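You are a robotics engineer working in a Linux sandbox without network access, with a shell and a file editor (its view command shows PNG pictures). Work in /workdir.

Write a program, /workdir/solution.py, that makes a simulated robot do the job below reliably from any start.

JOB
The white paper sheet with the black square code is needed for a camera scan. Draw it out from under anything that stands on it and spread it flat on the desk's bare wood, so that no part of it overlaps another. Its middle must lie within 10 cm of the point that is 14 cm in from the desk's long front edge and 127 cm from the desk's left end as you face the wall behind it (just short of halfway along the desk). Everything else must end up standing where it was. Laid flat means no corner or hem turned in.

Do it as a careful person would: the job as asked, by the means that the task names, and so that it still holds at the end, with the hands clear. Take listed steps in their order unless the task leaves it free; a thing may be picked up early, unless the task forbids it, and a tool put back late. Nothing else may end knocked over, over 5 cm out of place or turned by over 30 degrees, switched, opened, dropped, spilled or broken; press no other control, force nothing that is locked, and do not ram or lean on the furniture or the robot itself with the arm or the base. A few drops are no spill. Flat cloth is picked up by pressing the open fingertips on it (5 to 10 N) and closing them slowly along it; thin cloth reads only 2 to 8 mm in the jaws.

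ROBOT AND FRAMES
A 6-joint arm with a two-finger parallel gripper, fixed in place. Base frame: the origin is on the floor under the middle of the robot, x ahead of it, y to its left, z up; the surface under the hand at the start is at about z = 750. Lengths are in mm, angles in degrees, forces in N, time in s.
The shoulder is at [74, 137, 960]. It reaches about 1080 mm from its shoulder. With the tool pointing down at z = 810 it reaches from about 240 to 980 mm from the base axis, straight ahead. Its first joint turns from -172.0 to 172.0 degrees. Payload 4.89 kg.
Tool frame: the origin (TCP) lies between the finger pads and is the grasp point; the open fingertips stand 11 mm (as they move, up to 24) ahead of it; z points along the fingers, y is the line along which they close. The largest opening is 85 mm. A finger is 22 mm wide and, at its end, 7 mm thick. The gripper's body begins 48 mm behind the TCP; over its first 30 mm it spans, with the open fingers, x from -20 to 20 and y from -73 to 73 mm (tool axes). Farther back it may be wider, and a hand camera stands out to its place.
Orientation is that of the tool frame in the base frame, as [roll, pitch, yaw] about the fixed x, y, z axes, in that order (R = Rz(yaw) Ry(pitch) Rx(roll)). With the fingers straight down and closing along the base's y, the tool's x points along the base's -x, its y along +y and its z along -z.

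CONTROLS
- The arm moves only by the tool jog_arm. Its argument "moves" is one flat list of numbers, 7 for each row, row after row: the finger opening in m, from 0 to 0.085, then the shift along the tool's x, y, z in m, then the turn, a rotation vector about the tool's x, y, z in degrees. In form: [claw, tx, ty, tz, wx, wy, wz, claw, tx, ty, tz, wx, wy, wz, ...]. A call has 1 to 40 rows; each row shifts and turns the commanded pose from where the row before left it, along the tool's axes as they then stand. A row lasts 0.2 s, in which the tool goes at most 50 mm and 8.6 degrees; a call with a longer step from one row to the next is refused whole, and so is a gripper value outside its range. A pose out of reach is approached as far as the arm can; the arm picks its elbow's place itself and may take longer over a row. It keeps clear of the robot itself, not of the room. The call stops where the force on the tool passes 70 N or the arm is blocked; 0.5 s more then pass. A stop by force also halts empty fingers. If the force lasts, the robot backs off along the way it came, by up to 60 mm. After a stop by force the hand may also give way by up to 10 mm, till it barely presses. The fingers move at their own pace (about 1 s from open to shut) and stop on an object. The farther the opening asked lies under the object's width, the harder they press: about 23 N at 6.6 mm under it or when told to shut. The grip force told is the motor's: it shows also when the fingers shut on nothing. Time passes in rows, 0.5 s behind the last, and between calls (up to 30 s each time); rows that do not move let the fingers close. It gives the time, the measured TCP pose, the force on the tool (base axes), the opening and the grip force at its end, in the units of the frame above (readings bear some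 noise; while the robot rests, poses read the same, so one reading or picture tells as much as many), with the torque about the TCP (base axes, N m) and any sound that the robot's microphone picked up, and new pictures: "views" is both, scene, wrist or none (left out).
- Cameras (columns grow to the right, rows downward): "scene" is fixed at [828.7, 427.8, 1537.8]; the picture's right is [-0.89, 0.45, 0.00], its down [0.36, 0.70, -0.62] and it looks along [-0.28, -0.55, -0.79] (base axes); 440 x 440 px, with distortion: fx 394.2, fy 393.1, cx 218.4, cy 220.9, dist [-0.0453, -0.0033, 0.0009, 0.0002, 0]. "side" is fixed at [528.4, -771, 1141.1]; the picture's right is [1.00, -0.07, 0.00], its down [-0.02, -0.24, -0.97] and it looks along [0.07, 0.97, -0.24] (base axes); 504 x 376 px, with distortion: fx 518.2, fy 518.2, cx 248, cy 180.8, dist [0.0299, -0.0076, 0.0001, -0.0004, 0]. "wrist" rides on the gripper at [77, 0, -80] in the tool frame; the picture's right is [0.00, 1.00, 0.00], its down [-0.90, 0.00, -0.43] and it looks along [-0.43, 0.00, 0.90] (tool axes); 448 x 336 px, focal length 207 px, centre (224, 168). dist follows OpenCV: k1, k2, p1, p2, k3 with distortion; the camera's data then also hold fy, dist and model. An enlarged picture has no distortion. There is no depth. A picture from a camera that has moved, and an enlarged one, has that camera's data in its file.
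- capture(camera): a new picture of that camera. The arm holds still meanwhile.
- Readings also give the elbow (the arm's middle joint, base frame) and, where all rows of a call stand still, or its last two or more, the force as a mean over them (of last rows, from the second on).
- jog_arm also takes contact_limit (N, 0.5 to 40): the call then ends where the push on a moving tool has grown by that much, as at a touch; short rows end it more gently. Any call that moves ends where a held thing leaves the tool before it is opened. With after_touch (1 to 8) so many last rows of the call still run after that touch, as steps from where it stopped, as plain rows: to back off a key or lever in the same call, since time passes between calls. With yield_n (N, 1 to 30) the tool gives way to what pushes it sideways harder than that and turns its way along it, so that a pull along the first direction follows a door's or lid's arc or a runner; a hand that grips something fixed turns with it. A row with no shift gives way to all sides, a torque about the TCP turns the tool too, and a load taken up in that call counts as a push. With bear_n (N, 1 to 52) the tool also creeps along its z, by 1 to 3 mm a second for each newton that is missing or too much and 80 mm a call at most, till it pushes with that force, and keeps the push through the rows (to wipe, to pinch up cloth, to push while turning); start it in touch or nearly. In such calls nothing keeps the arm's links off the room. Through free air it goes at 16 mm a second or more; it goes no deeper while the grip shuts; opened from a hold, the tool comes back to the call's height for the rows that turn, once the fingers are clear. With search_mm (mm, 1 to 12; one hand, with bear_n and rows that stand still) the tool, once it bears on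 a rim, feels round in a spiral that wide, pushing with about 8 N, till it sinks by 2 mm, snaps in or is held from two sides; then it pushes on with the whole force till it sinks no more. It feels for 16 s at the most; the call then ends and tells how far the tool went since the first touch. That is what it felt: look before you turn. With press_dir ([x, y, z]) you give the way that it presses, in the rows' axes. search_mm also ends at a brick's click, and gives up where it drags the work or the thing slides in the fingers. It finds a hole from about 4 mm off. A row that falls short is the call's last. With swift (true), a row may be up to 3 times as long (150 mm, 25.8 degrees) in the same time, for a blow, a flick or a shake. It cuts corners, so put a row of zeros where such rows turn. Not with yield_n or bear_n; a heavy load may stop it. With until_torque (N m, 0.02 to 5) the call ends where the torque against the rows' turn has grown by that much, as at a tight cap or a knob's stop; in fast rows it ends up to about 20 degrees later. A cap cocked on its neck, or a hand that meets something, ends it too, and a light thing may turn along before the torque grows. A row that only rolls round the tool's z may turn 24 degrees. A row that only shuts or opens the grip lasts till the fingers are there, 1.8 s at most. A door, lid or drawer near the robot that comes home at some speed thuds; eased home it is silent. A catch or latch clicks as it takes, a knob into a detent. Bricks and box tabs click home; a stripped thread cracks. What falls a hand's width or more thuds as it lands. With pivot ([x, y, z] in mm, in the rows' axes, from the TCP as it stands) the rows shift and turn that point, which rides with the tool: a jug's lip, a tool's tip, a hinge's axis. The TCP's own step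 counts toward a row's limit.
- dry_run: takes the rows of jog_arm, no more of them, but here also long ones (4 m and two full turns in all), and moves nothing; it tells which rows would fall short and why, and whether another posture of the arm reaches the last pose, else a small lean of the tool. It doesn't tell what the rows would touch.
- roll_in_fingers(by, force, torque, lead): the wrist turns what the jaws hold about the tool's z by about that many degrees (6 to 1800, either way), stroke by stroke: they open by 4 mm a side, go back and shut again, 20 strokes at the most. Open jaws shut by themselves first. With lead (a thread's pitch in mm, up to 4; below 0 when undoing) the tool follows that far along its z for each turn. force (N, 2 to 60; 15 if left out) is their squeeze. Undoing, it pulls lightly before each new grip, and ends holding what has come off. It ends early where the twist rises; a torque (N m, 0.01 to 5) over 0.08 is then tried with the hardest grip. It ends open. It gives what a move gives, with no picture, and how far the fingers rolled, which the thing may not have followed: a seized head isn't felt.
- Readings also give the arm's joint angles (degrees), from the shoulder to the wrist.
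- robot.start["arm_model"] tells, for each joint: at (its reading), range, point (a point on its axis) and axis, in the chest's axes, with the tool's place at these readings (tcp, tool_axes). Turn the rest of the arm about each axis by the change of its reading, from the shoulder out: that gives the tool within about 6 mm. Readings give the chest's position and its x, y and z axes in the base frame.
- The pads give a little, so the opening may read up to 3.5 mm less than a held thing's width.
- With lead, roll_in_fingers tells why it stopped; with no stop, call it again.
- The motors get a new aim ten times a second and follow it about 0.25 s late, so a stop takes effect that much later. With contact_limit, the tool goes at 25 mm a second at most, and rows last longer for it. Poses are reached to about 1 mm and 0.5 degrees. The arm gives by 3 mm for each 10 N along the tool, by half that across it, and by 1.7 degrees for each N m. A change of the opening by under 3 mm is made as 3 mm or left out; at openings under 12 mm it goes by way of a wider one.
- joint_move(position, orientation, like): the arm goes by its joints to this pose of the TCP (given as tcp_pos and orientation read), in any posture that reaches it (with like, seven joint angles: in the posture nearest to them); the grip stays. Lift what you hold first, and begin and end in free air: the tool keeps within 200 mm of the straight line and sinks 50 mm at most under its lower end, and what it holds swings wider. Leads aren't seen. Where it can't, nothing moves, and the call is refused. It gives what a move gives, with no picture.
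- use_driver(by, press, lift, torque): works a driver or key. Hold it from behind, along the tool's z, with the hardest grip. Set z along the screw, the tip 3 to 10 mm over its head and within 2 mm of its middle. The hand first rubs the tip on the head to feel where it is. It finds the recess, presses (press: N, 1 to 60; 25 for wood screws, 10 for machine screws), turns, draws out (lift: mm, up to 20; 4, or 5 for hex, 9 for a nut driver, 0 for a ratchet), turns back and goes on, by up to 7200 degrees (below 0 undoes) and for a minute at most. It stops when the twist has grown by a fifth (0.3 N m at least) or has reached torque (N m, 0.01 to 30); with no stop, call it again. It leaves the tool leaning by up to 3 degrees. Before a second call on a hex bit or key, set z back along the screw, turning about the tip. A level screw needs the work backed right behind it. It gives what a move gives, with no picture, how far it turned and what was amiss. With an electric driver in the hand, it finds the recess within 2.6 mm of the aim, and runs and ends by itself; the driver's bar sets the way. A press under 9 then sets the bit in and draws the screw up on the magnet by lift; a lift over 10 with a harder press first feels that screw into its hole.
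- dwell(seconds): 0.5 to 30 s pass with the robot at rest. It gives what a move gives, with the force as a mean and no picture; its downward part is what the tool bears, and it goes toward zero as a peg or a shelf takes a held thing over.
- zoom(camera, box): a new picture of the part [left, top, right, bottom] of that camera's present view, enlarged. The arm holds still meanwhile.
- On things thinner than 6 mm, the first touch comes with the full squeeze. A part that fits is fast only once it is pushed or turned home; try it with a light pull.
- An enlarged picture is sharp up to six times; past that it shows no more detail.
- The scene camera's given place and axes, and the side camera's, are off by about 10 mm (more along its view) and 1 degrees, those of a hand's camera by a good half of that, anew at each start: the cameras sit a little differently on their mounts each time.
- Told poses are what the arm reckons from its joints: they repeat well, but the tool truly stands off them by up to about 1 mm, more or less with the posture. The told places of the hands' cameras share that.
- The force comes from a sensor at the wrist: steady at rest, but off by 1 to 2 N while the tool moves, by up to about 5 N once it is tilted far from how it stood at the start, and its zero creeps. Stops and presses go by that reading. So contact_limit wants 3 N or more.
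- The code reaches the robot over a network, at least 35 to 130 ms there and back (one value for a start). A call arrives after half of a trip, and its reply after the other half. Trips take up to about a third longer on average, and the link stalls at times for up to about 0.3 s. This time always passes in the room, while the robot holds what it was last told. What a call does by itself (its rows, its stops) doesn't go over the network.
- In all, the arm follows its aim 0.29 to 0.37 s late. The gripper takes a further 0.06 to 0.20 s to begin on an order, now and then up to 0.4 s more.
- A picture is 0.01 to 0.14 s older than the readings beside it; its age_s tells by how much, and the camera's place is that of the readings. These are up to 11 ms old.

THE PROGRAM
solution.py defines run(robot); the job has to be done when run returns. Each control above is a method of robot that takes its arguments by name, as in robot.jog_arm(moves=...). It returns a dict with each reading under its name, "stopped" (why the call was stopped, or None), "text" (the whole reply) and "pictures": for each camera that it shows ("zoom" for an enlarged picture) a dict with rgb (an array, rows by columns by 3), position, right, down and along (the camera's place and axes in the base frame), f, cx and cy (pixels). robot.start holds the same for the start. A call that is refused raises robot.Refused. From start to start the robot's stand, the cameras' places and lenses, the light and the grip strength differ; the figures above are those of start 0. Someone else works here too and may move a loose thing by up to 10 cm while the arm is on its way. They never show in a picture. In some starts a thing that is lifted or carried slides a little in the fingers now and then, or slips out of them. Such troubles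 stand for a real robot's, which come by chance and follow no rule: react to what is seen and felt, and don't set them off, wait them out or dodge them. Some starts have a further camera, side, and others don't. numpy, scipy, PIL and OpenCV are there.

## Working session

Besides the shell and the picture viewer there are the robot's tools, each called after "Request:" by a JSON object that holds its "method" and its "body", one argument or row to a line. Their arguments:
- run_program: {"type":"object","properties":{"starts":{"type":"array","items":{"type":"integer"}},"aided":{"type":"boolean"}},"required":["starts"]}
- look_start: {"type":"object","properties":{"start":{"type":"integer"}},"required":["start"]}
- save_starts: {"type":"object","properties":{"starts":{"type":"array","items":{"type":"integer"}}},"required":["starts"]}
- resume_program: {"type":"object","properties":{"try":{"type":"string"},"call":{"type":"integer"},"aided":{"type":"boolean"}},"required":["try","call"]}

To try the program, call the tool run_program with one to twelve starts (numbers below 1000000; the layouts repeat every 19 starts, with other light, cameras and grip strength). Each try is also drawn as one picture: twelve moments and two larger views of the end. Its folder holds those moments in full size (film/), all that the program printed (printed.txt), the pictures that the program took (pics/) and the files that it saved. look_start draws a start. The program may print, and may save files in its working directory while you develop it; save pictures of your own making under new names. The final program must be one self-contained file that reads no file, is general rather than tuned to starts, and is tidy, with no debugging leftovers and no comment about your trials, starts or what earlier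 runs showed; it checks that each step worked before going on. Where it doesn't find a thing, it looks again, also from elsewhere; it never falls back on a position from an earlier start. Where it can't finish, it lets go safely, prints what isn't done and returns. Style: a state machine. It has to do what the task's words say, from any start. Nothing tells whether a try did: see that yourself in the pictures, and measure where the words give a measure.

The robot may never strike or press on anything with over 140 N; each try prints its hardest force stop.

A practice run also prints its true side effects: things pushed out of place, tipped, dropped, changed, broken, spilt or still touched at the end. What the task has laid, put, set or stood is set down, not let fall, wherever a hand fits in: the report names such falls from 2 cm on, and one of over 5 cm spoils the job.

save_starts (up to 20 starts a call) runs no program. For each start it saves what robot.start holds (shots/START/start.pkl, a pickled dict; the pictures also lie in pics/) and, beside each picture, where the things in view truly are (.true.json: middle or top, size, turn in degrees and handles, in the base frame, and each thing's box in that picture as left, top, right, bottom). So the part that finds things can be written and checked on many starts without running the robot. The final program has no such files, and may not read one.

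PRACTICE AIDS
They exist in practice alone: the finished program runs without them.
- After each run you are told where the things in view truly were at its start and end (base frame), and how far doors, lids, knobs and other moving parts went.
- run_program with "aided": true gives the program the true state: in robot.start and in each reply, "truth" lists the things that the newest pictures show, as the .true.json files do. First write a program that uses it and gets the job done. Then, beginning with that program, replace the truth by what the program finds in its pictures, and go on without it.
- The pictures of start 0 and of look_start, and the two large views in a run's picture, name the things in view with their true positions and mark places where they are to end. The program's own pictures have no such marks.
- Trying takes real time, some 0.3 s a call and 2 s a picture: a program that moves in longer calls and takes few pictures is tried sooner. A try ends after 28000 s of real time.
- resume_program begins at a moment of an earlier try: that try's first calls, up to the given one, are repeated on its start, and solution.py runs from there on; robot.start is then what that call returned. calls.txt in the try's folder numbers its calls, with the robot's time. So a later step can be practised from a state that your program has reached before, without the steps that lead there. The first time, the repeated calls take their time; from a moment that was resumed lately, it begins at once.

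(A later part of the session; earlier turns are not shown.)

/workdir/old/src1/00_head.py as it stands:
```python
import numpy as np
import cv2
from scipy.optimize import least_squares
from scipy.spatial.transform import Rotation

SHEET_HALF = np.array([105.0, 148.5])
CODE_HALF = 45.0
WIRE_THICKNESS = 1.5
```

```bash
cd /workdir && cat src/00_head.py src/10_geometry.py src/20_view.py src/25_desk.py src/30_sheet.py
```

```text
"""Draws the code sheet out from under the things on it and lays it flat on the desk's bare wood.

The phone is lifted aside. The sheet is then towed to the edge of the mat by a pressing fingertip, with
the receiver and the wires riding on it. These are slid back to where they were, the sheet is slid to
its place and the phone is stood back. Lengths are in mm, angles in degrees, forces in N; a flat pose
is (x, y, yaw), and offsets are (ahead, left, up) for someone who faces the desk.
"""
from collections import Counter
from enum import Enum

import cv2
import numpy as np
from scipy.optimize import least_squares
from scipy.spatial.transform import Rotation

# The job
GOAL_FROM_FRONT = 140.0
GOAL_FROM_LEFT = 1270.0
EDGE_MARGIN = 20.0                    # the sheet is laid this much further from the desk's edge

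# The things
TABLE_HEIGHT = 750.0
SHEET_HALF = np.array([105.0, 148.5])
CODE_HALF = 45.0
WIRE_THICKNESS = 1.5

# The gripper; its points are given in the tool frame
OPEN, PHONE_GRIP, FORK, COMB, SHUT = 85.0, 60.0, 70.0, 20.0, 0.0
TIP = np.array([0.0, 0.0, 24.0])      # middle of the fingertips when they are nearly shut
HEEL = np.array([11.0, 0.0, 24.0])    # their edge that touches the ground when the hand leans
TOE = np.array([-11.0, 0.0, 17.5])    # their opposite edge when they are spread to a fork


# ------------------------------------------------------------------ geometry

def turn(axis, degrees):
    return Rotation.from_euler(axis, degrees, degrees=True).as_matrix()


def attitude(yaw=0.0, lean=0.0, roll=0.0):
    """Tool axes: fingers down, leaned forward by lean, then turned about the vertical by yaw."""
    return turn('z', yaw) @ turn('y', -lean) @ np.diag([-1.0, 1.0, -1.0]) @ turn('z', roll)


def wrap(degrees, period=360.0):
    return (degrees + period / 2) % period - period / 2


def place(pose, points):
    """Points in the frame of a flat pose (x, y, yaw), as seen in the base frame."""
    return np.asarray(points, float) @ turn('z', pose[2])[:2, :2].T + pose[:2]


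def unplace(pose, points):
    """Points of the base frame, as seen in the frame of a flat pose."""
    return (np.asarray(points, float) - pose[:2]) @ turn('z', pose[2])[:2, :2]


def carried(before, after, pose):
    """Where a pose ends up when it rides on something that goes from before to after."""
    return np.r_[place(after, unplace(before, pose[:2])), pose[2] + after[2] - before[2]]


def apart(a, b):
    """Distance and angle between two flat poses."""
    return np.linalg.norm(a[:2] - b[:2]), abs(wrap(a[2] - b[2]))


def at_height(points, z):
    points = np.asarray(points, float)
    return np.concatenate([points, np.full(points.shape[:-1] + (1,), z)], -1)


def fit_line(along, across, tolerance):
    """Slope, offset and support of the line across = slope * along + offset that most points keep to."""
    first, second = np.triu_indices(len(along), max(1, len(along) // 5))
    slopes = (across[second] - across[first]) / (along[second] - along[first])
    offsets = across[first] - slopes * along[first]
    near = abs(slopes[:, None] * along + offsets[:, None] - across) < tolerance
    best = near[near.sum(1).argmax()]
    return (*np.polyfit(along[best], across[best], 1), best.sum())


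# ------------------------------------------------------------------ pictures

class View:
    """A picture of the hand camera; mount is the shift and turn from its told to its true pose."""

    def __init__(self, picture, mount):
        self.rgb = picture['rgb'].astype(np.float32)
        self.told_eye = np.array(picture['position'], float)
        self.told_axes = np.c_[picture['right'], picture['down'], picture['along']]
        self.focal = np.array([picture['f'], picture.get('fy', picture['f'])])
        self.centre = np.array([picture['cx'], picture['cy']]) - 0.5
        self.remount(mount)

    def remount(self, mount):
        self.eye = self.told_eye + self.told_axes @ mount[:3]
        self.axes = self.told_axes @ Rotation.from_rotvec(mount[3:6], degrees=True).as_matrix()

    def pixels(self, points):
        local = (np.asarray(points, float) - self.eye) @ self.axes
        return self.centre + self.focal * local[..., :2] / np.maximum(local[..., 2:], 1.0)

    def on_plane(self, pixels, z):
        rays = at_height((pixels - self.centre) / self.focal, 1.0) @ self.axes.T
        return (self.eye + rays * (z - self.eye[2]) / rays[..., 2:])[..., :2]

    def shows(self, points):
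        uv = self.pixels(points)
        return ((uv > 1) & (uv < np.array(self.rgb.shape[1::-1]) - 2)).all(-1)

    def sample(self, points, image=None):
        """The picture (or an image made from it) at these points in space."""
        return read(self.rgb if image is None else image, self.pixels(points))


def read(image, uv):
    """Interpolated values of an image at pixel positions of any shape."""
    count = uv.size // 2
    rows = np.resize(uv.astype(np.float32), (count // 1024 + 1, 1024, 2))
    values = cv2.remap(image, rows, None, cv2.INTER_LINEAR, borderMode=cv2.BORDER_REPLICATE)
    return values.reshape(-1, *image.shape[2:])[:count].reshape(uv.shape[:-1] + image.shape[2:])


def grid(middle, half_x, half_y, step):
    """Flat points around middle; x grows down the rows and y along the columns."""
    xs = np.arange(-half_x, half_x + step / 2, step) + middle[0]
    ys = np.arange(-half_y, half_y + step / 2, step) + middle[1]
    return np.stack(np.meshgrid(xs, ys, indexing='ij'), -1)


def blur(image, sigma):
    return cv2.GaussianBlur(image, (0, 0), sigma)


def redness(rgb):
    return np.log((rgb[..., 0] + 5) / (rgb[..., 1] + 5))


def whiteness(rgb):
    return np.log(rgb.min(-1) + 20)


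def peak(profiles):
    """Sub-sample place and height of the highest value along the last axis."""
    index = profiles[..., 1:-1].argmax(-1)[..., None] + 1
    left, top, right = (np.take_along_axis(profiles, index + k, -1)[..., 0] for k in (-1, 0, 1))
    nudge = 0.5 * (right - left) / np.maximum(2 * top - left - right, 1e-9)
    return index[..., 0] + np.clip(nudge, -1, 1), top


# ------------------------------------------------------------------ camera calibration

def match_ground(views, middle, z, reach):
    """Pixel pairs that show the same spot of the mat or the sheet in two of the views."""
    half = 10
    spots = at_height(grid(middle, 150, 220, 1.0), z)
    tops, usable = [], []
    for view in views:
        rgb = view.sample(spots)
        wood = (redness(blur(rgb, 2)) > 0.25) & (rgb[..., 1] > 1.2 * rgb[..., 2])
        tops.append(blur(np.log(rgb.mean(-1) + 30), 1.0))
        usable.append(cv2.erode((view.shows(spots) & ~wood).astype(np.uint8), np.ones((2 * half + 1,) * 2)))
    matches = []
    for a, b in zip(*np.triu_indices(len(views), 1)):
        mask = usable[a] & usable[b]
        edge = half + reach
        mask[:edge], mask[-edge:], mask[:, :edge], mask[:, -edge:] = 0, 0, 0, 0
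        corners = cv2.goodFeaturesToTrack(tops[a], 250, 0.003, 9, mask=mask, blockSize=7)
        here, there = [], []
        for c, r in [] if corners is None else corners[:, 0].astype(int):
            scores = cv2.matchTemplate(tops[b][r - edge:r + edge + 1, c - edge:c + edge + 1],
                                       tops[a][r - half:r + half + 1, c - half:c + half + 1],
                                       cv2.TM_CCOEFF_NORMED)
            row, column = np.unravel_index(scores.argmax(), scores.shape)
            if scores[row, column] > 0.85 and 0 < min(row, column) and max(row, column) < 2 * reach:
                here.append(spots[r, c])
                there.append(spots[r, c] + [peak(scores[:, column])[0] - reach, peak(scores[row])[0] - reach, 0])
        if here:
            matches.append((views[a], views[a].pixels(here), views[b], views[b].pixels(there)))
    return matches


def find_mount(views, middle, z):
    """The camera's mounting error and the mat's height that make the views agree, or None."""
    def misfit(values):
        for view in views:
            view.remount(values)
        return np.concatenate([a.on_plane(here, values[6]) - b.on_plane(there, values[6])
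                               for a, here, b, there in matches])

    values = np.r_[np.zeros(6), z]
    for view in views:
        view.remount(values)
    for reach, scale in ((24, 4.0), (8, 1.0), (4, 0.5)):
        matches = match_ground(views, middle, values[6], reach)
        if len(matches) < len(views):
            return None
        values = least_squares(lambda v: np.r_[misfit(v).ravel(), v[:3] / 10, v[3:6]],
                               values, loss='cauchy', f_scale=scale).x
        errors = np.linalg.norm(misfit(values), axis=1)
    if (errors < 1.5).sum() < 80 or np.median(errors) > 1.5:
        return None
    return values[:6], values[6]


# ------------------------------------------------------------------ the desk

def tint(rgb):
    return np.log((rgb[..., :2] + 5) / (rgb[..., 1:] + 5))


def is_wood(view, points, wood):
    """Which of these points in space the view shows in the tint of the desk's wood."""
    rgb = view.sample(points, blur(view.rgb, 1.0))
    return view.shows(points) & (rgb[..., 0] > 45) & (abs(tint(rgb) - wood) < [0.13, 0.22]).all(-1)


def find_wood_end(view, wood, start, length, half_width, z):
    """Pose of the straight border at which the wood ends when going ahead from the pose start, or None."""
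    step = 3.0
    local = grid((length / 2, 0), length / 2, half_width, step)[:, ::3]
    points = at_height(place(start, local), z)
    mask = is_wood(view, points, wood).astype(np.uint8)
    for operation in (cv2.MORPH_CLOSE, cv2.MORPH_OPEN):
        mask = cv2.morphologyEx(mask, operation, np.ones((7, 1)))
    last = len(mask) - 1 - mask[::-1].argmax(0)
    strips = np.flatnonzero(mask.any(0) & (last < len(mask) - 6))
    strips = strips[view.shows(points[last[strips] + 6, strips])]
    if len(strips) < 0.4 * mask.shape[1]:
        return None
    slope, offset, support = fit_line(local[0, strips, 1], (last[strips] + 0.5) * step, 1.5 * step)
    if support < 0.35 * mask.shape[1]:
        return None
    return np.r_[place(start, (offset, 0)), start[2] - np.degrees(np.arctan(slope))]


# ------------------------------------------------------------------ the sheet

def outline(half_x, half_y, step):
    """Points on the border of a rectangle, their outward normals and the number of their side."""
    points, normals, sides = [], [], []
    for side, normal in enumerate(np.array([[-1.0, 0], [0, -1], [1, 0], [0, 1]])):
        length = abs(normal @ [half_y, half_x]) - step / 2
        along = np.linspace(-length, length, int(2 * length / step) + 1)[:, None] * normal[::-1]
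        points.append(normal * [half_x, half_y] + along)
        normals.append(np.tile(normal, (len(along), 1)))
        sides.append(np.full(len(along), side))
    return np.concatenate(points), np.concatenate(normals), np.concatenate(sides)


class Sheet:
    """The white sheet with the black code in its middle; yaw 0 has a long side facing the robot."""

    name = 'sheet'
    zoom = 1.6
    eyes = ((-300, -40, 330), (-230, -100, 400), (-230, -240, 300))

    def find(self, view, near, reach, z):
        """Its pose within reach of the spot near, or None."""
        white = blur(whiteness(view.rgb), 0.8)
        pose = self.guess(view, white, near, reach, z)
        points, normals, sides = outline(*SHEET_HALF, 5.0)
        for span in (20.0, 8.0, 4.0):
            offsets = np.linspace(-span, span, 33)
            probes = at_height(place(pose, points[:, None] + normals[:, None] * offsets[:, None]), z)
            out = at_height(place(np.r_[0, 0, pose[2]], normals), 0)[:, None] * 2.0
            index, fall = peak(view.sample(probes - out, white) - view.sample(probes + out, white))
            seen = (fall > 0.15) & view.shows(probes).all(1)
            if seen.sum() < 40:
                return None
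            edge = place(pose, points + normals * np.interp(index, np.arange(33), offsets)[:, None])

            def misfit(trial):
                return ((unplace(trial, edge) - points) * normals).sum(1)
            pose = least_squares(lambda trial: misfit(trial)[seen], pose, loss='cauchy', f_scale=span / 6).x
        good = seen & (abs(misfit(pose)) < 3.0)
        shares = np.array([good[sides == side].mean() for side in range(4)])
        if good.mean() < 0.35 or min(shares[::2].max(), shares[1::2].max()) < 0.3:
            return None
        code = view.sample(at_height(place(pose, grid((0, 0), 34, 34, 2)), z), white)
        paper = view.sample(at_height(place(pose, (points - 10 * normals)[good]), z), white)
        return pose if (code < np.median(paper) - 0.3).mean() > 0.15 else None

    @staticmethod
    def guess(view, white, near, reach, z):
        """The pose at which a rectangle of its size is whitest inside and darkest around."""
        step = 5.0
        window = grid((0, 0), 195, 195, step)
        spots = at_height(grid(near, reach + 195, reach + 195, step), z)
        low, high = np.percentile(white, [50, 99])
        top = np.clip((view.sample(spots, white) - low) / max(high - low, 0.5), 0, 0.8) * view.shows(spots)
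        best_score, best = -np.inf, None
        for yaw in range(-90, 90, 3):
            depth = (SHEET_HALF - abs(unplace(np.r_[0, 0, yaw], window))).min(-1)
            shape = np.where(depth > 0, np.where(depth < 25, 1.0, 0.3), -1.0 * (depth > -20))
            scores = cv2.matchTemplate(top.astype(np.float32), shape.astype(np.float32), cv2.TM_CCORR)
            if scores.max() > best_score:
                index = np.array(np.unravel_index(scores.argmax(), scores.shape))
                best_score, best = scores.max(), np.r_[near[:2] + index * step - reach, yaw]
        return best

    @staticmethod
    def lies_open(view, pose, wood, z):
        """Whether the view shows paper right into all four corners, and bare wood all around."""
        inner, outer = (at_height(place(pose, outline(*(SHEET_HALF + grow), 3.0)[0]), z) for grow in (-5, 8))
        white = whiteness(view.sample(inner))
        return (white > np.median(white) - 0.5).all() and is_wood(view, outer, wood).mean() > 0.9


SHEET = Sheet()
```

```bash
cd /workdir && cat src/40_panels.py src/45_wires.py src/60_hand.py
```

```text
# ------------------------------------------------------------------ the phone and the receiver

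class Panel:
    """A device that leans back on its stand; its pose is that of its middle, yaw 0 facing the robot.

    size is (thickness, width, height). lit lists the rectangles of its face that shine, as (left, up,
    half width, half height, brightness), each drawn over the ones before; the first is the whole screen.
    A stance is (x, y, z, yaw, tilt) of its middle; play is how freely z and tilt may differ from standing.
    """

    zoom = 1.8

    def __init__(self, name, size, tilt, lit, play, eyes):
        self.name, self.size, self.tilt, self.lit, self.play, self.eyes = name, size, tilt, lit, play, eyes
        self.middle_height = abs(turn('y', 90 - tilt)[2]) @ size / 2

    @staticmethod
    def axes(stance):
        return turn('z', stance[3]) @ turn('y', 90 - stance[4])

    def points(self, stance, spots):
        """Where spots (left, up) of its face are in space."""
        local = np.insert(np.asarray(spots, float), 0, -self.size[0] / 2, axis=-1)
        return stance[:3] + local @ self.axes(stance).T

    def brightness(self, spots):
        values = np.zeros(len(spots))
        for left, up, half_width, half_height, value in self.lit:
            values[(abs(spots - [left, up]) < [half_width, half_height]).all(1)] = value
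        return values

    def borders(self, step):
        """Spots on the borders of the lit rectangles and the directions in which it gets darker."""
        parts = [outline(*lit[2:4], step) for lit in self.lit]
        spots = np.concatenate([part[0] + lit[:2] for part, lit in zip(parts, self.lit)])
        return spots, np.concatenate([part[1] for part in parts])

    def find(self, view, near, reach, z):
        """Its pose, standing on about height z within reach of the spot near, or None."""
        red, _, blue = np.moveaxis(blur(view.rgb, 0.8), -1, 0)
        glow = blue + 2 * np.maximum(blue - red, 0)
        border, normals = self.borders(12.0)
        inside = grid(self.lit[0][:2], *np.array(self.lit[0][2:4]) - 10, 16).reshape(-1, 2)
        spots = np.concatenate([border + 2.2 * normals, border - 4 * normals, inside])
        pattern = self.brightness(spots) - self.brightness(spots).mean()
        middles = at_height(grid(near, reach, reach, 3.0).reshape(-1, 2), z + self.middle_height)
        best_score, best = -np.inf, None
        for yaw in range(-48, 49, 8):
            values = view.sample(middles[:, None] + self.points(np.r_[0, 0, 0, yaw, self.tilt], spots), glow)
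            scores = values @ pattern / np.sqrt(values.var(1) + 400)
            if scores.max() > best_score:
                best_score, best = scores.max(), np.r_[middles[scores.argmax()], yaw, self.tilt]
        stance = self.fit_edges(view, glow, best)
        if stance is None or (abs(stance - best)[[2, 4]] > [12, 8]).any():
            return None
        colours = view.sample(self.points(stance, spots))
        screen = np.median(colours[self.brightness(spots) > 0], axis=0)
        alike = np.corrcoef(colours[:, 2], pattern)[0, 1] > 0.65 and screen[2] > 1.05 * screen[0]
        return stance[[0, 1, 3]] if alike else None

    def fit_edges(self, view, glow, start):
        """The stance near start that puts the screen's borders on the picture's edges, or None."""
        fit = np.r_[start, 0.0]
        border, normals = self.borders(3.0)
        for span in (7.0, 5.0, 4.0, 2.5, 2.5):
            steps = np.linspace(-span, span, 25)
            probes = border[:, None] + normals[:, None] * steps[:, None]
            inner, outer = (view.sample(self.points(fit, probes + side * normals[:, None]), glow)
                            for side in (-1.2, 1.2))
            index, fall = peak(inner - outer)
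            edge = self.points(fit, border + normals * np.interp(index, np.arange(25), steps)[:, None])
            seen = (fall > 12) & view.shows(edge)
            if seen.mean() < 0.5:
                return None

            def misfit(trial):
                axes = self.axes(trial)
                eye, rays = (view.eye - self.points(trial, (0, 0))) @ axes, (edge - view.eye) @ axes
                hits = (eye - rays * eye[0] / rays[:, :1])[:, 1:]
                return ((hits - border) * normals).sum(1) - trial[5] * abs(normals[:, 0])

            def costs(trial):
                return np.r_[np.arctan(misfit(trial)[seen] * 3 / span), (trial[:5] - start)[[2, 4]] / self.play]
            fit = least_squares(costs, fit).x
        return fit[:5] if (seen & (abs(misfit(fit)) < 2.0)).mean() > 0.6 else None


PHONE = Panel('phone', (8, 72, 152), 77, lit=[(0, 0.5, 32.2, 66.3, 0.55), (0, 59.1, 32.2, 7.7, 1.0)], play=2.0,
              eyes=((-310, 0, 330), (-350, 40, 270), (-310, -120, 330)))
RECEIVER = Panel('receiver', (15, 141, 79), 73, lit=[(0.5, -3.5, 48, 28, 1.0)], play=0.1,
                 eyes=((-320, -150, 330), (-350, -100, 270), (-250, -180, 400)))


# ------------------------------------------------------------------ the wires

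class Wire:
    """A thin red or dark wire. Its pose is that of the chord between two spots either side of its middle."""

    zoom = 3.0
    eyes = ((-220, -15, 320), (-240, -35, 290), (-200, -5, 300))

    def __init__(self, course, red):
        self.name = 'red wire' if red else 'dark wire'
        self.course, self.red = course, red
        along = np.gradient(course, axis=0)
        self.normals = along[:, ::-1] * [1, -1] / np.linalg.norm(along, axis=1, keepdims=True)

    def contrast(self, view, image, spots, yaw, z):
        """Laid at each of the spots, how far the image stands out over both sides of its course."""
        courses = (place(np.r_[0, 0, yaw], self.course + side * self.normals) for side in (0, -2.2, 2.2))
        on, left, right = (view.sample(at_height(spots[:, None] + course, z + WIRE_THICKNESS / 2), image)
                           for course in courses)
        return np.clip(on - np.maximum(left, right), -0.05, 0.15)

    def find(self, view, near, reach, z):
        """Its pose within reach of the pose near, or None; its two halves may have turned differently."""
        rgb = blur(view.rgb, 0.8)
        image = redness(rgb) if self.red else -np.log(rgb.max(-1) + 20)
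        spots = grid(near, reach, reach, 1.0).reshape(-1, 2)
        yaws = near[2] + np.arange(-36, 37, 1.5)
        halves = (np.array_split(self.contrast(view, image, spots, yaw, z), 2, axis=1) for yaw in yaws)
        scores = np.array([[first.mean(1), second.mean(1)] for first, second in halves])
        totals = scores.max(0).mean(0)
        best = totals.argmax()
        rival = totals[np.linalg.norm(spots - spots[best], axis=1) > 15].max()
        if totals[best] < max(0.05, 1.15 * rival):
            return None
        return np.r_[spots[best], yaws[scores[:, :, best].argmax(0)].mean()]


def find_wires_on_sheet(view, sheet, z):
    """The wires that lie on the sheet's blank part, with their poses."""
    step = 0.5
    local = grid((0, 0), *SHEET_HALF, step)
    points = at_height(place(sheet, local), z + WIRE_THICKNESS / 2)
    rgb = view.sample(points)
    white = blur(whiteness(rgb), 1.0)
    ground = cv2.morphologyEx(white, cv2.MORPH_CLOSE, cv2.getStructuringElement(cv2.MORPH_ELLIPSE, (11, 11)))
    paper = view.shows(points) & (ground > np.percentile(white, 80) - 0.9) & (abs(local).max(-1) > CODE_HALF)
    labels = cv2.connectedComponents((paper & (ground - white > 0.25)).astype(np.uint8))[1]
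    wires = {}
    for label in np.flatnonzero(np.bincount(labels.ravel())[1:] > 150) + 1:
        blob = labels == label
        spots = points[blob][:, :2]
        spread = spots - spots.mean(0)
        along = spread @ np.linalg.svd(spread, full_matrices=False)[2][0]
        if np.ptp(along) < 70 or len(spots) * step ** 2 / np.ptp(along) > 5:
            continue
        stations = np.arange(along.min() + 1.5, along.max() - 1.5, 3.0)
        course = np.array([spots[abs(along - station) < 1.5].mean(0) for station in stations])
        if np.linalg.norm(np.diff(course, 2, axis=0), axis=1).mean() < 0.6:
            red = np.median(redness(rgb[blob])) - np.median(redness(rgb[paper])) > 0.15
            first, second = course[len(course) // 2 + np.array([-4, 5])]
            pose = np.r_[(first + second) / 2, wrap(np.degrees(np.arctan2(*(second - first)[::-1])) - 90, 180)]
            wires[Wire(unplace(pose, course), red)] = pose
    return wires


# ------------------------------------------------------------------ the hand

class Setback(Exception):
    """A step did not work."""


class Hand:
    """The arm with its gripper and camera, moved by poses in the base frame."""

    def __init__(self, robot):
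        self.robot = robot
        self.note(robot.start)
        self.claw = min(self.opening, OPEN)
        self.flipped = False
        self.mount = np.zeros(6)
        self.lens = View(robot.start['pictures']['wrist'], self.mount)
        self.camera_place = (self.lens.eye - self.tcp) @ self.axes
        self.camera_axes = self.axes.T @ self.lens.axes

    def note(self, reply):
        self.tcp = np.array(reply['tcp_pos'], float)
        self.axes = Rotation.from_euler('xyz', reply['orientation'], degrees=True).as_matrix()
        self.opening = reply['opening']
        self.stopped = reply['stopped']

    def point(self, local):
        return self.tcp + self.axes @ local

    def jog(self, rows, **options):
        """Runs rows of (shift, turn) in the tool's axes; tells whether they ran without a stop."""
        for first in range(0, len(rows), 40):
            moves = [np.r_[self.claw / 1000, row[:3] / 1000, row[3:]] for row in rows[first:first + 40]]
            self.note(self.robot.jog_arm(moves=np.concatenate(moves).tolist(), **options))
            if self.stopped:
                return False
        return True

    def move(self, tcp, axes, step, spin, **options):
        """Goes straight to a pose, by step mm and spin degrees a row at most."""
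        shift = tcp - self.tcp
        twist = Rotation.from_matrix(self.axes.T @ axes).as_rotvec(degrees=True)
        count = int(max(np.linalg.norm(shift) / step, np.linalg.norm(twist) / spin)) + 1
        turned = Rotation.from_rotvec(np.outer(np.arange(count) / count, twist), degrees=True).as_matrix()
        return self.jog([np.r_[shift @ self.axes @ each, twist] / count for each in turned], **options)

    def go(self, tcp, axes, step=40.0):
        """A move through free air."""
        if not self.move(tcp, axes, step, 8.0) or np.linalg.norm(tcp - self.tcp) > 8:
            raise Setback(f'the arm did not get to {tcp.round()}')

    def creep(self, tcp, axes, step=5.0, limit=6.0):
        """A slow move close to things, which ends at a touch."""
        if not self.move(tcp, axes, step, 2.0, contact_limit=limit):
            raise Setback(f'the hand was stopped near {self.tcp.round()}')

    def shift(self, offset):
        """A short move away from a touch."""
        self.move(self.tcp + offset, self.axes, 15.0, 8.0)

    def lower(self, depth, step, limit):
        """Goes down by depth at most; tells whether something was touched."""
        return not self.move(self.tcp - [0, 0, depth], self.axes, step, 2.0, contact_limit=limit)

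    def land(self, local, z, force, step=4.0):
        """Comes down on the surface at height z with a point of the fingers and bears on it."""
        if not self.lower(self.point(local)[2] - z + 10, step, 3.5) or self.point(local)[2] > z + 5:
            raise Setback('the fingertips did not land where they should')
        self.jog([np.zeros(6)] * 3, bear_n=force, press_dir=(-self.axes[2]).tolist())

    def rub(self, local, spot, axes, force, step=3.0):
        """Takes a point of the fingers along the surface to a spot, bearing down all the way."""
        tcp = np.r_[spot[:2], self.point(local)[2]] - axes @ local
        if not self.move(tcp, axes, step, 1.5, bear_n=force, press_dir=(-self.axes[2]).tolist()):
            raise Setback('the fingertips got stuck')

    def grip(self, claw):
        self.claw = claw
        self.jog([np.zeros(6)])

    def weigh(self):
        """The downward force on the resting hand."""
        return -self.robot.dwell(seconds=0.5)['contact_force'][2]

    def flip(self, spot):
        """Changes between the two postures of the wrist, in the free air over a spot at the desk's edge.

        Flipped, the camera is over the fingers, so that they can come in almost level.
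        """
        postures = {False: (spot + [0, 0, 300], attitude(), [-20, 0, 0, 100, 106, 90, -20]),
                    True: (spot + [140, 0, 250], attitude(0, 60, 180), [-20, 0, 0, 130, 10, -90, 0])}
        self.go(*postures[self.flipped][:2])
        tcp, axes, joints = postures[not self.flipped]
        angles = Rotation.from_matrix(axes).as_euler('xyz', degrees=True)
        self.note(self.robot.joint_move(position=tcp.tolist(), orientation=angles.tolist(), like=joints))
        if self.stopped:
            raise Setback('the wrist did not turn over')
        self.flipped = not self.flipped

    def view(self, target=None, zoom=1.0):
        """A picture from where the hand is, enlarged around the target."""
        if target is None:
            return View(self.robot.capture(camera='wrist')['pictures']['wrist'], self.mount)
        local = (target - self.point(self.camera_place)) @ self.axes @ self.camera_axes
        size = np.array(self.lens.rgb.shape[1::-1])
        middle = self.lens.centre + self.lens.focal * local[:2] / local[2]
        corner = np.clip(middle - size / zoom / 2, 0, size - size / zoom)
        box = np.r_[corner, corner + size / zoom].astype(int).tolist()
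        return View(self.robot.zoom(camera='wrist', box=box)['pictures']['zoom'], self.mount)

    def look(self, eye, target, zoom, roll=0.0):
        """A picture of the target, taken with the fingers open and the camera at eye."""
        along = (target - eye) / np.linalg.norm(target - eye)
        right = np.cross([0, 0, 1.0], along) / np.linalg.norm(along[:2])
        axes = np.c_[right, np.cross(along, right), along] @ turn('z', roll) @ self.camera_axes.T
        tcp = eye - axes @ self.camera_place
        self.claw = OPEN
        self.go(tcp, axes)
        if self.opening < OPEN - 5:
            self.grip(OPEN)
        return self.view(target, zoom)
```

```bash
cd /workdir && cat src/70_job.py
```

```text
# ------------------------------------------------------------------ the state machine

class State(Enum):
    """The steps in their order; each is run by the method of Job that has its name."""

    FIND_SHEET = 'finding the sheet'
    CALIBRATE = 'calibrating the hand camera'
    MEASURE_DESK = 'measuring the desk'
    NOTE_PLACES = 'finding the things that stand on the sheet'
    PARK_PHONE = 'setting the phone aside'
    DRAW_SHEET = 'drawing the sheet out'
    FIND_WIRES = 'finding the wires on the sheet'
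    RETURN_WIRES = 'putting the wires back'
    RETURN_RECEIVER = 'putting the receiver back'
    LAY_SHEET = 'laying the sheet flat in its place'
    RETURN_PHONE = 'putting the phone back'
    END = 'ending'


# A step is left out when the one that it needs was given up.
NEEDS = {State.CALIBRATE: State.FIND_SHEET, State.MEASURE_DESK: State.CALIBRATE,
         State.NOTE_PLACES: State.MEASURE_DESK, State.PARK_PHONE: State.NOTE_PLACES,
         State.DRAW_SHEET: State.PARK_PHONE, State.FIND_WIRES: State.DRAW_SHEET,
         State.RETURN_WIRES: State.FIND_WIRES, State.RETURN_RECEIVER: State.NOTE_PLACES,
         State.LAY_SHEET: State.DRAW_SHEET, State.RETURN_PHONE: State.NOTE_PLACES}
MOST_VISITS, MOST_SETBACKS = 20, 6

# Camera places relative to the sheet, and the camera's roll, for the calibration
CALIBRATION_EYES = (((-300, -40, 330), 0), ((-230, -240, 300), -35), ((-330, 0, 250), 45), ((-190, -70, 400), 0))

# The phone
PHONE_HOLD = np.array([-4.0, 0.0, -19.0])   # from its middle to where it is gripped
PHONE_LEAN = 78.0
PHONE_LIFT = 11.0
PHONE_WEIGHT = 2.0
PHONE_FAR, PHONE_CLOSE = (-190, 70), (-108, 23)   # halts (ahead, up) on the way to it
PHONE_LANE = -127.0                         # it passes this far to the left of the receiver's middle

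# The tow starts just in front of the receiver, the sheet's main load. The path, as (share of the way to
# the mat's edge, mm to the left), keeps the sheet between its neighbours and swings its far corner clear.
TOW_SPOT = (-40.0, 28.0)
TOW_PATH = ((0.22, 5.0), (0.43, 9.0), (0.65, 8.0), (0.87, 5.0), (1.0, 25.0))
TOW_LEAN, TOW_FORCE = 38.0, 20.0
DRAWN_DEPTH = 30.0                          # the receiver's middle stays this far on the mat
LOAD_SPOT, LOAD_RADIUS = (12.0, -7.0), 53.0  # middle and spread of the receiver's friction on the ground

# The hand leans more and more over the wires' last stretch, to reach in under what overhangs there.
SWEEP_STRETCH, SWEEP_LEAN = 75.0, 41.0

# The receiver is pushed on its screen, low down and away from its buttons.
PUSH_HEIGHT, PUSH_LEAN = 20.0, 42.0


class Job:
    """Each state looks first. It passes on if its aim is met; otherwise it acts and has itself checked."""

    def __init__(self, robot):
        self.hand = Hand(robot)
        self.failures = (Setback, robot.Refused)
        self.state = State.FIND_SHEET
        self.visits, self.setbacks, self.undone = Counter(), Counter(), {}
        self.home, self.seen = {}, {}       # poses of the things at first, and as last seen or expected
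        self.wires = []
        self.z = self.wood_z = TABLE_HEIGHT  # heights of the mat and of the wood
        self.yaw = 0.0                      # the desk's
        self.wood = self.mat_edge = self.goal = self.park = None
        self.tows = 0
        self.check_again = False

    def run(self):
        while self.state is not State.END:
            self.step()
        for state, reason in self.undone.items():
            print(f'Not done: {state.value} ({reason}).')
        if not self.undone:
            print('Done: the sheet lies flat in its place and the other things are back where they were.')

    def step(self):
        state = self.state
        self.visits[state] += 1
        if NEEDS.get(state) in self.undone:
            self.undone.setdefault(state, f'it needs {NEEDS[state].value}')
        elif self.visits[state] > MOST_VISITS:
            self.undone.setdefault(state, 'it did not come right')
        if state in self.undone:
            self.state = list(State)[list(State).index(state) + 1]
            return
        try:
            self.state = getattr(self, state.name.lower())()
        except self.failures as setback:
            print(f'Setback in {state.value}: {setback}.')
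            self.setbacks[state] += 1
            if self.setbacks[state] >= MOST_SETBACKS:
                self.undone[state] = str(setback)

    # ---- places and looks

    def near(self, spot, offset=(0, 0, 0)):
        """The point at an offset from a spot of the surface."""
        return np.r_[spot[:2], self.z] + turn('z', self.yaw) @ np.r_[offset, 0][:3]

    def depth(self, spots):
        """How far beyond the mat's front edge spots lie."""
        return unplace(self.mat_edge, spots[..., :2])[..., 0]

    def ground(self, spot):
        return self.wood_z if self.mat_edge is not None and self.depth(spot) < -15 else self.z

    def flip(self, flipped):
        if flipped != self.hand.flipped:
            elsewhere = np.array([-8, -20, 8]) * (sum(self.setbacks.values()) % 4)
            self.hand.flip(self.near(self.home[SHEET], elsewhere + [-437, -143, 0]))

    def locate(self, thing, reach=110, anchor=None):
        """Looks for a thing around its expected pose, more widely from each further viewpoint."""
        self.flip(False)
        expected = self.seen[thing]
        for count, eye in enumerate(thing.eyes):
            view = self.hand.look(self.near(expected if anchor is None else anchor, eye),
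                                  self.near(expected), thing.zoom / (1 + 0.3 * count))
            pose = thing.find(view, expected, reach + 40 * count, self.ground(expected))
            if pose is not None:
                self.seen[thing] = pose
                return pose
        raise Setback(f'the {thing.name} is not in sight')

    # ---- the survey

    def find_sheet(self):
        self.hand.claw = OPEN
        for left in (-50, -250, 150):
            self.hand.go(self.near((470, left), (0, 0, 350)), attitude(lean=12))
            pose = SHEET.find(self.hand.view(), np.array([800.0, left + 50]), 250, self.z)
            if pose is not None:
                self.home[SHEET] = self.seen[SHEET] = pose
                return State.CALIBRATE
        raise Setback('the sheet is not in sight')

    def calibrate(self):
        middle = self.near(self.home[SHEET])
        target = self.near(middle, (-30, 0))
        elsewhere = self.setbacks[State.CALIBRATE] * np.array([-12, -20, 5])
        self.flip(True)
        views = [self.hand.view(target, 2)]
        self.flip(False)
        views += [self.hand.look(middle + eye + elsewhere, target, 2, roll) for eye, roll in CALIBRATION_EYES]
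        result = find_mount(views, middle, self.z)
        if result is None:
            raise Setback('the views do not agree')
        self.hand.mount, self.z = result
        return State.MEASURE_DESK

    def measure_desk(self):
        sheet, elsewhere = self.home[SHEET], 30 * self.setbacks[State.MEASURE_DESK]
        self.hand.go(self.near(sheet, (-450, -110 - elsewhere, 350 + elsewhere)), attitude(lean=12))
        view = self.hand.view()
        ahead = self.near(sheet, (-250, -50))
        self.wood = np.median(tint(view.sample(at_height(grid(ahead, 40, 120, 4), self.z))), axis=(0, 1))
        front = find_wood_end(view, self.wood, np.r_[ahead[:2], 180], 450, 300, self.z)
        self.mat_edge = find_wood_end(view, self.wood, np.r_[ahead[:2], 0], 250, 300, self.z)
        if front is None or self.mat_edge is None:
            raise Setback("the desk's front edge or the mat's is not in sight")
        desk = front - [0, 0, 180]
        self.yaw = desk[2]
        end_view = self.hand.look(self.near(desk, (25, 90 + elsewhere, 550)),
                                  self.near(desk, (GOAL_FROM_FRONT, GOAL_FROM_LEFT)), 2 / (1 + elsewhere / 150))
        start = np.r_[place(desk, (GOAL_FROM_FRONT, GOAL_FROM_LEFT / 2)), self.yaw + 90]
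        end = find_wood_end(end_view, self.wood, start, GOAL_FROM_LEFT, 110, self.z)
        if end is None:
            raise Setback("the desk's left end is not in sight")
        left = unplace(desk, end[:2])[1] - GOAL_FROM_LEFT
        self.goal = np.r_[place(desk, (GOAL_FROM_FRONT + EDGE_MARGIN, left)), self.yaw]

        def bare(spot, half_x, half_y):
            return is_wood(view, at_height(grid(spot, half_x, half_y, 4), self.z), self.wood).mean() > 0.85
        parks = [self.near(self.goal, (ahead, left)) for ahead in (85, 30) for left in (-245, -300)]
        self.park = next((park for park in parks if bare(self.near(park, (25, 0)), 50, 55)), None)
        if self.park is None or not bare(self.goal, *SHEET_HALF):
            raise Setback('there is no bare wood for the sheet and the phone')
        return State.NOTE_PLACES

    def note_places(self):
        self.home[SHEET] = self.locate(SHEET)
        for panel in (PHONE, RECEIVER):
            self.seen.setdefault(panel, self.home[SHEET])
            self.home[panel] = self.locate(panel, 150)
        return State.PARK_PHONE

    # ---- the phone

    def park_phone(self):
        if np.linalg.norm(self.locate_phone()[:2] - self.park[:2]) < 25:
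            return State.DRAW_SHEET
        self.carry_phone(outward=True)
        return State.PARK_PHONE

    def return_phone(self):
        distance, angle = apart(self.locate_phone(), self.home[PHONE])
        if distance > 15 or angle > 12:
            self.check_again = True
            self.carry_phone(outward=False)
            return State.RETURN_PHONE
        again, self.check_again = self.check_again, False
        return State.RETURN_RECEIVER if again else State.END

    def phone_stance(self, pose, ahead=0.0, up=0.0):
        """The hand's pose for holding the phone by its sides, moved ahead and up."""
        middle = np.r_[pose[:2], self.z + PHONE.middle_height]
        return middle + turn('z', pose[2]) @ (PHONE_HOLD + [ahead, 0, up]), attitude(pose[2], PHONE_LEAN, 180)

    def face_phone(self, halt):
        """Looks at the phone from a halt on the way to gripping it; gives its pose or None."""
        expected = self.seen[PHONE]
        self.flip(True)
        self.hand.go(*self.phone_stance(expected, *halt), step=30)
        view = self.hand.view(self.near(expected, (0, 0, PHONE.middle_height)), 1.4)
        pose = PHONE.find(view, expected, 110, self.ground(expected))
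        if pose is not None:
            self.seen[PHONE] = pose
        return pose

    def locate_phone(self):
        pose = self.face_phone(PHONE_FAR) if self.hand.flipped else None
        return self.locate(PHONE) if pose is None else pose

    def phone_route(self, pose, outward):
        """Halts on the rest of the way between the phone's home and its parking place, through the lane."""
        home = self.home[PHONE]
        aside = unplace(np.r_[home[:2], self.yaw], self.near(self.home[RECEIVER], (0, PHONE_LANE))[:2])[1]
        corners = [self.near(home, (2, 0)), self.near(home, (0, aside)),
                   self.near(home, (-65 - self.depth(home), aside)), self.park]
        corners = np.array(corners if outward else corners[::-1])[:, :2]
        legs = np.diff(corners, axis=0)
        shares = np.clip(((pose[:2] - corners[:-1]) * legs).sum(1) / ((legs ** 2).sum(1) + 1e-6), 0, 1)
        leg = np.linalg.norm(corners[:-1] + shares[:, None] * legs - pose[:2], axis=1).argmin()
        halts = [pose]
        for corner in at_height(corners[leg + 1:], home[2]):
            halts += list(np.linspace(halts[-1], corner, int(apart(halts[-1], corner)[0] / 85) + 2)[1:])
        return halts

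    def carry_phone(self, outward):
        """Takes the phone along its route just clear of the ground and sets it down; early if it slips."""
        hand = self.hand
        self.face_phone(PHONE_FAR)
        try:
            for _ in range(3):
                expected, pose = self.seen[PHONE], self.face_phone(PHONE_CLOSE)
                if pose is not None and (np.array(apart(pose, expected)) < [9, 4]).all():
                    break
            else:
                raise Setback('the phone is not where it was seen')
            self.hold_and_carry(pose, outward)
        finally:
            hand.go(*self.phone_stance(self.seen[PHONE], *PHONE_FAR), step=30)

    def hold_and_carry(self, pose, outward):
        hand = self.hand

        def held():
            return abs(hand.opening - PHONE.size[1]) < 4
        try:
            hand.creep(*self.phone_stance(pose))
            empty = hand.weigh()
            hand.grip(PHONE_GRIP)
            if not held():
                raise Setback('the phone is not in the fingers')
            for halt in self.phone_route(pose, outward):
                free = hand.move(*self.phone_stance(halt, up=PHONE_LIFT), 5.0, 2.0, contact_limit=5.0)
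                if not (free and held() and hand.weigh() - empty > PHONE_WEIGHT / 2):
                    print('The phone has slipped or touched something; taking a new hold.')
                    break
        finally:
            if hand.claw == PHONE_GRIP:
                yaw = np.degrees(np.arctan2(hand.axes[1, 2], hand.axes[0, 2]))
                self.seen[PHONE] = np.r_[place(np.r_[hand.tcp[:2], yaw], -PHONE_HOLD[:2]), yaw]
                if held():
                    hand.lower(PHONE_LIFT + 10, 2.0, 3.0)
                hand.grip(OPEN)
            hand.shift(-80 * hand.axes[:, 2])

    # ---- the sheet

    def draw_sheet(self):
        sheet, home = self.locate(SHEET), self.home[RECEIVER]
        receiver = self.seen[RECEIVER] = carried(self.home[SHEET], sheet, home)
        start = self.near(home, TOW_SPOT)
        spot = carried(self.home[SHEET], sheet, start)
        path = [self.near(start, (share * (9 - self.depth(start)), left)) for share, left in TOW_PATH]
        path = [halt for halt in path if self.depth(halt) < self.depth(spot) - 12]
        if path and self.depth(receiver) > DRAWN_DEPTH + 30:
            self.tow(spot, path)
        elif self.depth(receiver) > DRAWN_DEPTH + 8:
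            drawn = np.r_[self.near(home, (DRAWN_DEPTH - self.depth(home), 8))[:2], home[2] - 2]
            self.steer(sheet, place(receiver, LOAD_SPOT), carried(receiver, drawn, sheet))
        else:
            return State.FIND_WIRES
        return State.DRAW_SHEET

    def tow(self, spot, path):
        """Pulls the loaded sheet over the mat with the leaning fingers, pressing harder each time."""
        hand, axes = self.hand, attitude(self.yaw, TOW_LEAN)
        force = TOW_FORCE + 4 * min(self.tows, 3)
        self.tows += 1
        hand.claw = SHUT
        for offset, step in (((-210, -100, 125), 40), ((-90, -5, 35), 30), ((0, 0, 17), 20)):
            hand.go(self.near(spot, offset) - axes @ HEEL, axes, step)
        try:
            hand.land(HEEL, self.z, force)
            for halt in path:
                hand.rub(HEEL, halt, axes, force)
        finally:
            self.seen[SHEET] = self.seen[SHEET] + np.r_[hand.point(HEEL)[:2] - spot[:2], 0]
            hand.shift([0, 0, 30])
            hand.go(self.near(hand.tcp, (-90, -100, 150)), axes)

    def steer(self, sheet, load, target):
        """Slides the loaded sheet to a pose, pulling on the line along which the load's friction acts."""
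        way = place(target, unplace(sheet, load)) - load
        spots = self.press_spots(sheet)
        arms = spots - load
        moments = arms[:, 0] * way[1] - arms[:, 1] * way[0] - LOAD_RADIUS ** 2 * np.radians(target[2] - sheet[2])
        costs = abs(moments) / np.linalg.norm(way) + 0.1 * np.linalg.norm(arms, axis=1)
        self.slide(sheet, spots[costs.argmin()], [target], 12.0)

    def press_spots(self, sheet):
        """Spots of the sheet that rest on the wood, with room for the upright hand beside the receiver."""
        spots = place(sheet, grid((0, 0), *(SHEET_HALF - 20), 4).reshape(-1, 2))
        left = unplace(np.r_[self.home[RECEIVER][:2], self.yaw], spots)[:, 1]
        spots = spots[(self.depth(spots) < -25) & (left < -60)]
        if not len(spots):
            raise Setback('no part of the sheet rests on the wood')
        return spots

    def slide(self, sheet, spot, poses, force):
        """Presses the upright fingers on a spot of the sheet and takes the sheet through the poses."""
        hand = self.hand
        press = np.r_[spot, self.yaw - (poses[-1][2] - sheet[2]) / 2]
        hand.claw = SHUT
        hand.go(self.near(spot, (-30, -10, 160)), attitude(press[2]))
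        hand.go(self.near(spot, (0, 0, 40)), attitude(press[2]), step=20)
        try:
            hand.land(TIP, self.z, force)
            self.wood_z = hand.point(TIP)[2]
            for pose in poses:
                halt = carried(sheet, pose, press)
                hand.rub(TIP, halt, attitude(halt[2]), force, step=4.0)
                self.seen[SHEET] = pose
        finally:
            hand.shift([0, 0, 30])
            hand.go(self.near(hand.tcp, (-20, -10, 220)), hand.axes)

    def lay_sheet(self):
        sheet = self.locate(SHEET, 150)
        goal = np.r_[self.goal[:2], sheet[2] + wrap(self.yaw - sheet[2], 180)]
        distance, angle = apart(sheet, goal)
        if distance > 20 or angle > 6:
            spots = self.press_spots(sheet)
            spot = spots[np.linalg.norm(spots - sheet[:2], axis=1).argmin()]
            self.slide(sheet, spot, [sheet + (goal - sheet) * [0.5, 0.5, 0], goal], 10.0)
            return State.RETURN_RECEIVER
        elsewhere = 15 * self.setbacks[State.LAY_SHEET]
        view = self.hand.look(self.near(sheet, (-170 + elsewhere, -elsewhere, 400)), self.near(sheet), 1.6)
        if not SHEET.lies_open(view, sheet, self.wood, self.wood_z):
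            raise Setback('the sheet does not lie open on bare wood')
        return State.RETURN_PHONE

    # ---- the wires

    def find_wires(self):
        sheet, found = self.seen[SHEET], {}
        target = self.near(place(sheet, (70, 50)))
        for eye in ((-120, 0, 320), (-140, -20, 290), (-100, 0, 300)):
            view = self.hand.look(self.near(self.home[SHEET], eye), target, 2.2)
            found = max(found, find_wires_on_sheet(view, sheet, self.z), key=len)
            if len(found) > 1:
                break
        if not found:
            raise Setback('no wire is in sight')
        self.wires = list(found)
        for wire, pose in found.items():
            self.seen[wire], self.home[wire] = pose, carried(sheet, self.home[SHEET], pose)
        return State.RETURN_WIRES

    def return_wires(self):
        end = min((self.home[wire] for wire in self.wires), key=self.depth)
        poses = {wire: self.locate(wire, 40, anchor=end) for wire in self.wires}
        astray = [wire for wire in self.wires if apart(poses[wire], self.home[wire])[0] > 30]
        if not astray:
            return State.RETURN_RECEIVER
        self.sweep(astray, min((poses[wire] for wire in astray), key=self.depth), end)
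        return State.RETURN_WIRES

    def sweep(self, wires, start, end):
        """Lays the fingertips lightly on the nearest wire and slides it, with those behind it, to end."""
        hand = self.hand

        def stance(pose):
            lean = SWEEP_LEAN * np.clip(1 - (self.depth(end) - self.depth(pose)) / SWEEP_STRETCH, 0, 1)
            return self.near(pose, (-7, 0)), attitude((pose[2] + self.yaw) / 2, lean), lean
        heel, axes, _ = stance(start)
        upright = attitude((start[2] + self.yaw) / 2)
        shaft = self.near(end, (-115, 0))
        hand.claw = COMB
        hand.go(self.near(shaft, (0, 0, 210)), upright)
        try:
            hand.creep(self.near(shaft, (0, 0, 45)), upright)
            hand.creep(heel + [0, 0, 10] - axes @ HEEL, axes)
            hand.land(HEEL, self.z, 3.0, step=2.0)
            last = np.r_[self.near(end, (0, 4))[:2], end[2]]
            for halt in np.linspace(start, last, int(apart(start, last)[0] / 20) + 2)[1:]:
                heel, axes, lean = stance(halt)
                hand.rub(HEEL, heel, axes, 3.0 + lean / 20, step=2.5)
                self.seen.update({wire: halt for wire in wires})
        finally:
            hand.shift([0, 0, 8])
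            hand.go(self.near(shaft, (35, 3, 47)), attitude(self.yaw, 5), step=15)
            hand.go(self.near(shaft, (10, 3, 210)), attitude(self.yaw), step=20)

    # ---- the receiver

    def return_receiver(self):
        pose, home = self.locate(RECEIVER), self.home[RECEIVER]
        distance, angle = apart(pose, home)
        short = self.depth(home) - self.depth(pose)
        if distance < 30 and short < 8 and angle < 8:
            return State.LAY_SHEET
        hand = self.hand
        hand.claw = FORK
        hand.go(*self.push_stance(pose, (-120, -70, 120)))
        hand.go(*self.push_stance(pose, (-55, 0, 30)), step=30)
        try:
            hand.creep(*self.push_stance(pose, (-20, 0, 0)))
            for halt in (pose, pose + (home - pose) * [0.3, 0.6, 0.6], home):
                hand.creep(*self.push_stance(halt), step=3.0, limit=10.0)
                self.seen[RECEIVER] = halt
        finally:
            hand.shift(turn('z', self.yaw) @ [-60, 0, 20])
            hand.go(self.near(hand.tcp, (-90, -80, 150)), hand.axes)
        return State.RETURN_RECEIVER

    def push_stance(self, pose, offset=(0, 0, 0)):
        """The hand's pose with both spread fingertips on the receiver's screen, moved by offset."""
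        axes = attitude(pose[2], PUSH_LEAN)
        toe = np.r_[pose[:2], self.z] + turn('z', pose[2]) @ (np.array([-12, 0, PUSH_HEIGHT]) + offset)
        return toe - axes @ TOE, axes


def run(robot):
    Job(robot).run()
```

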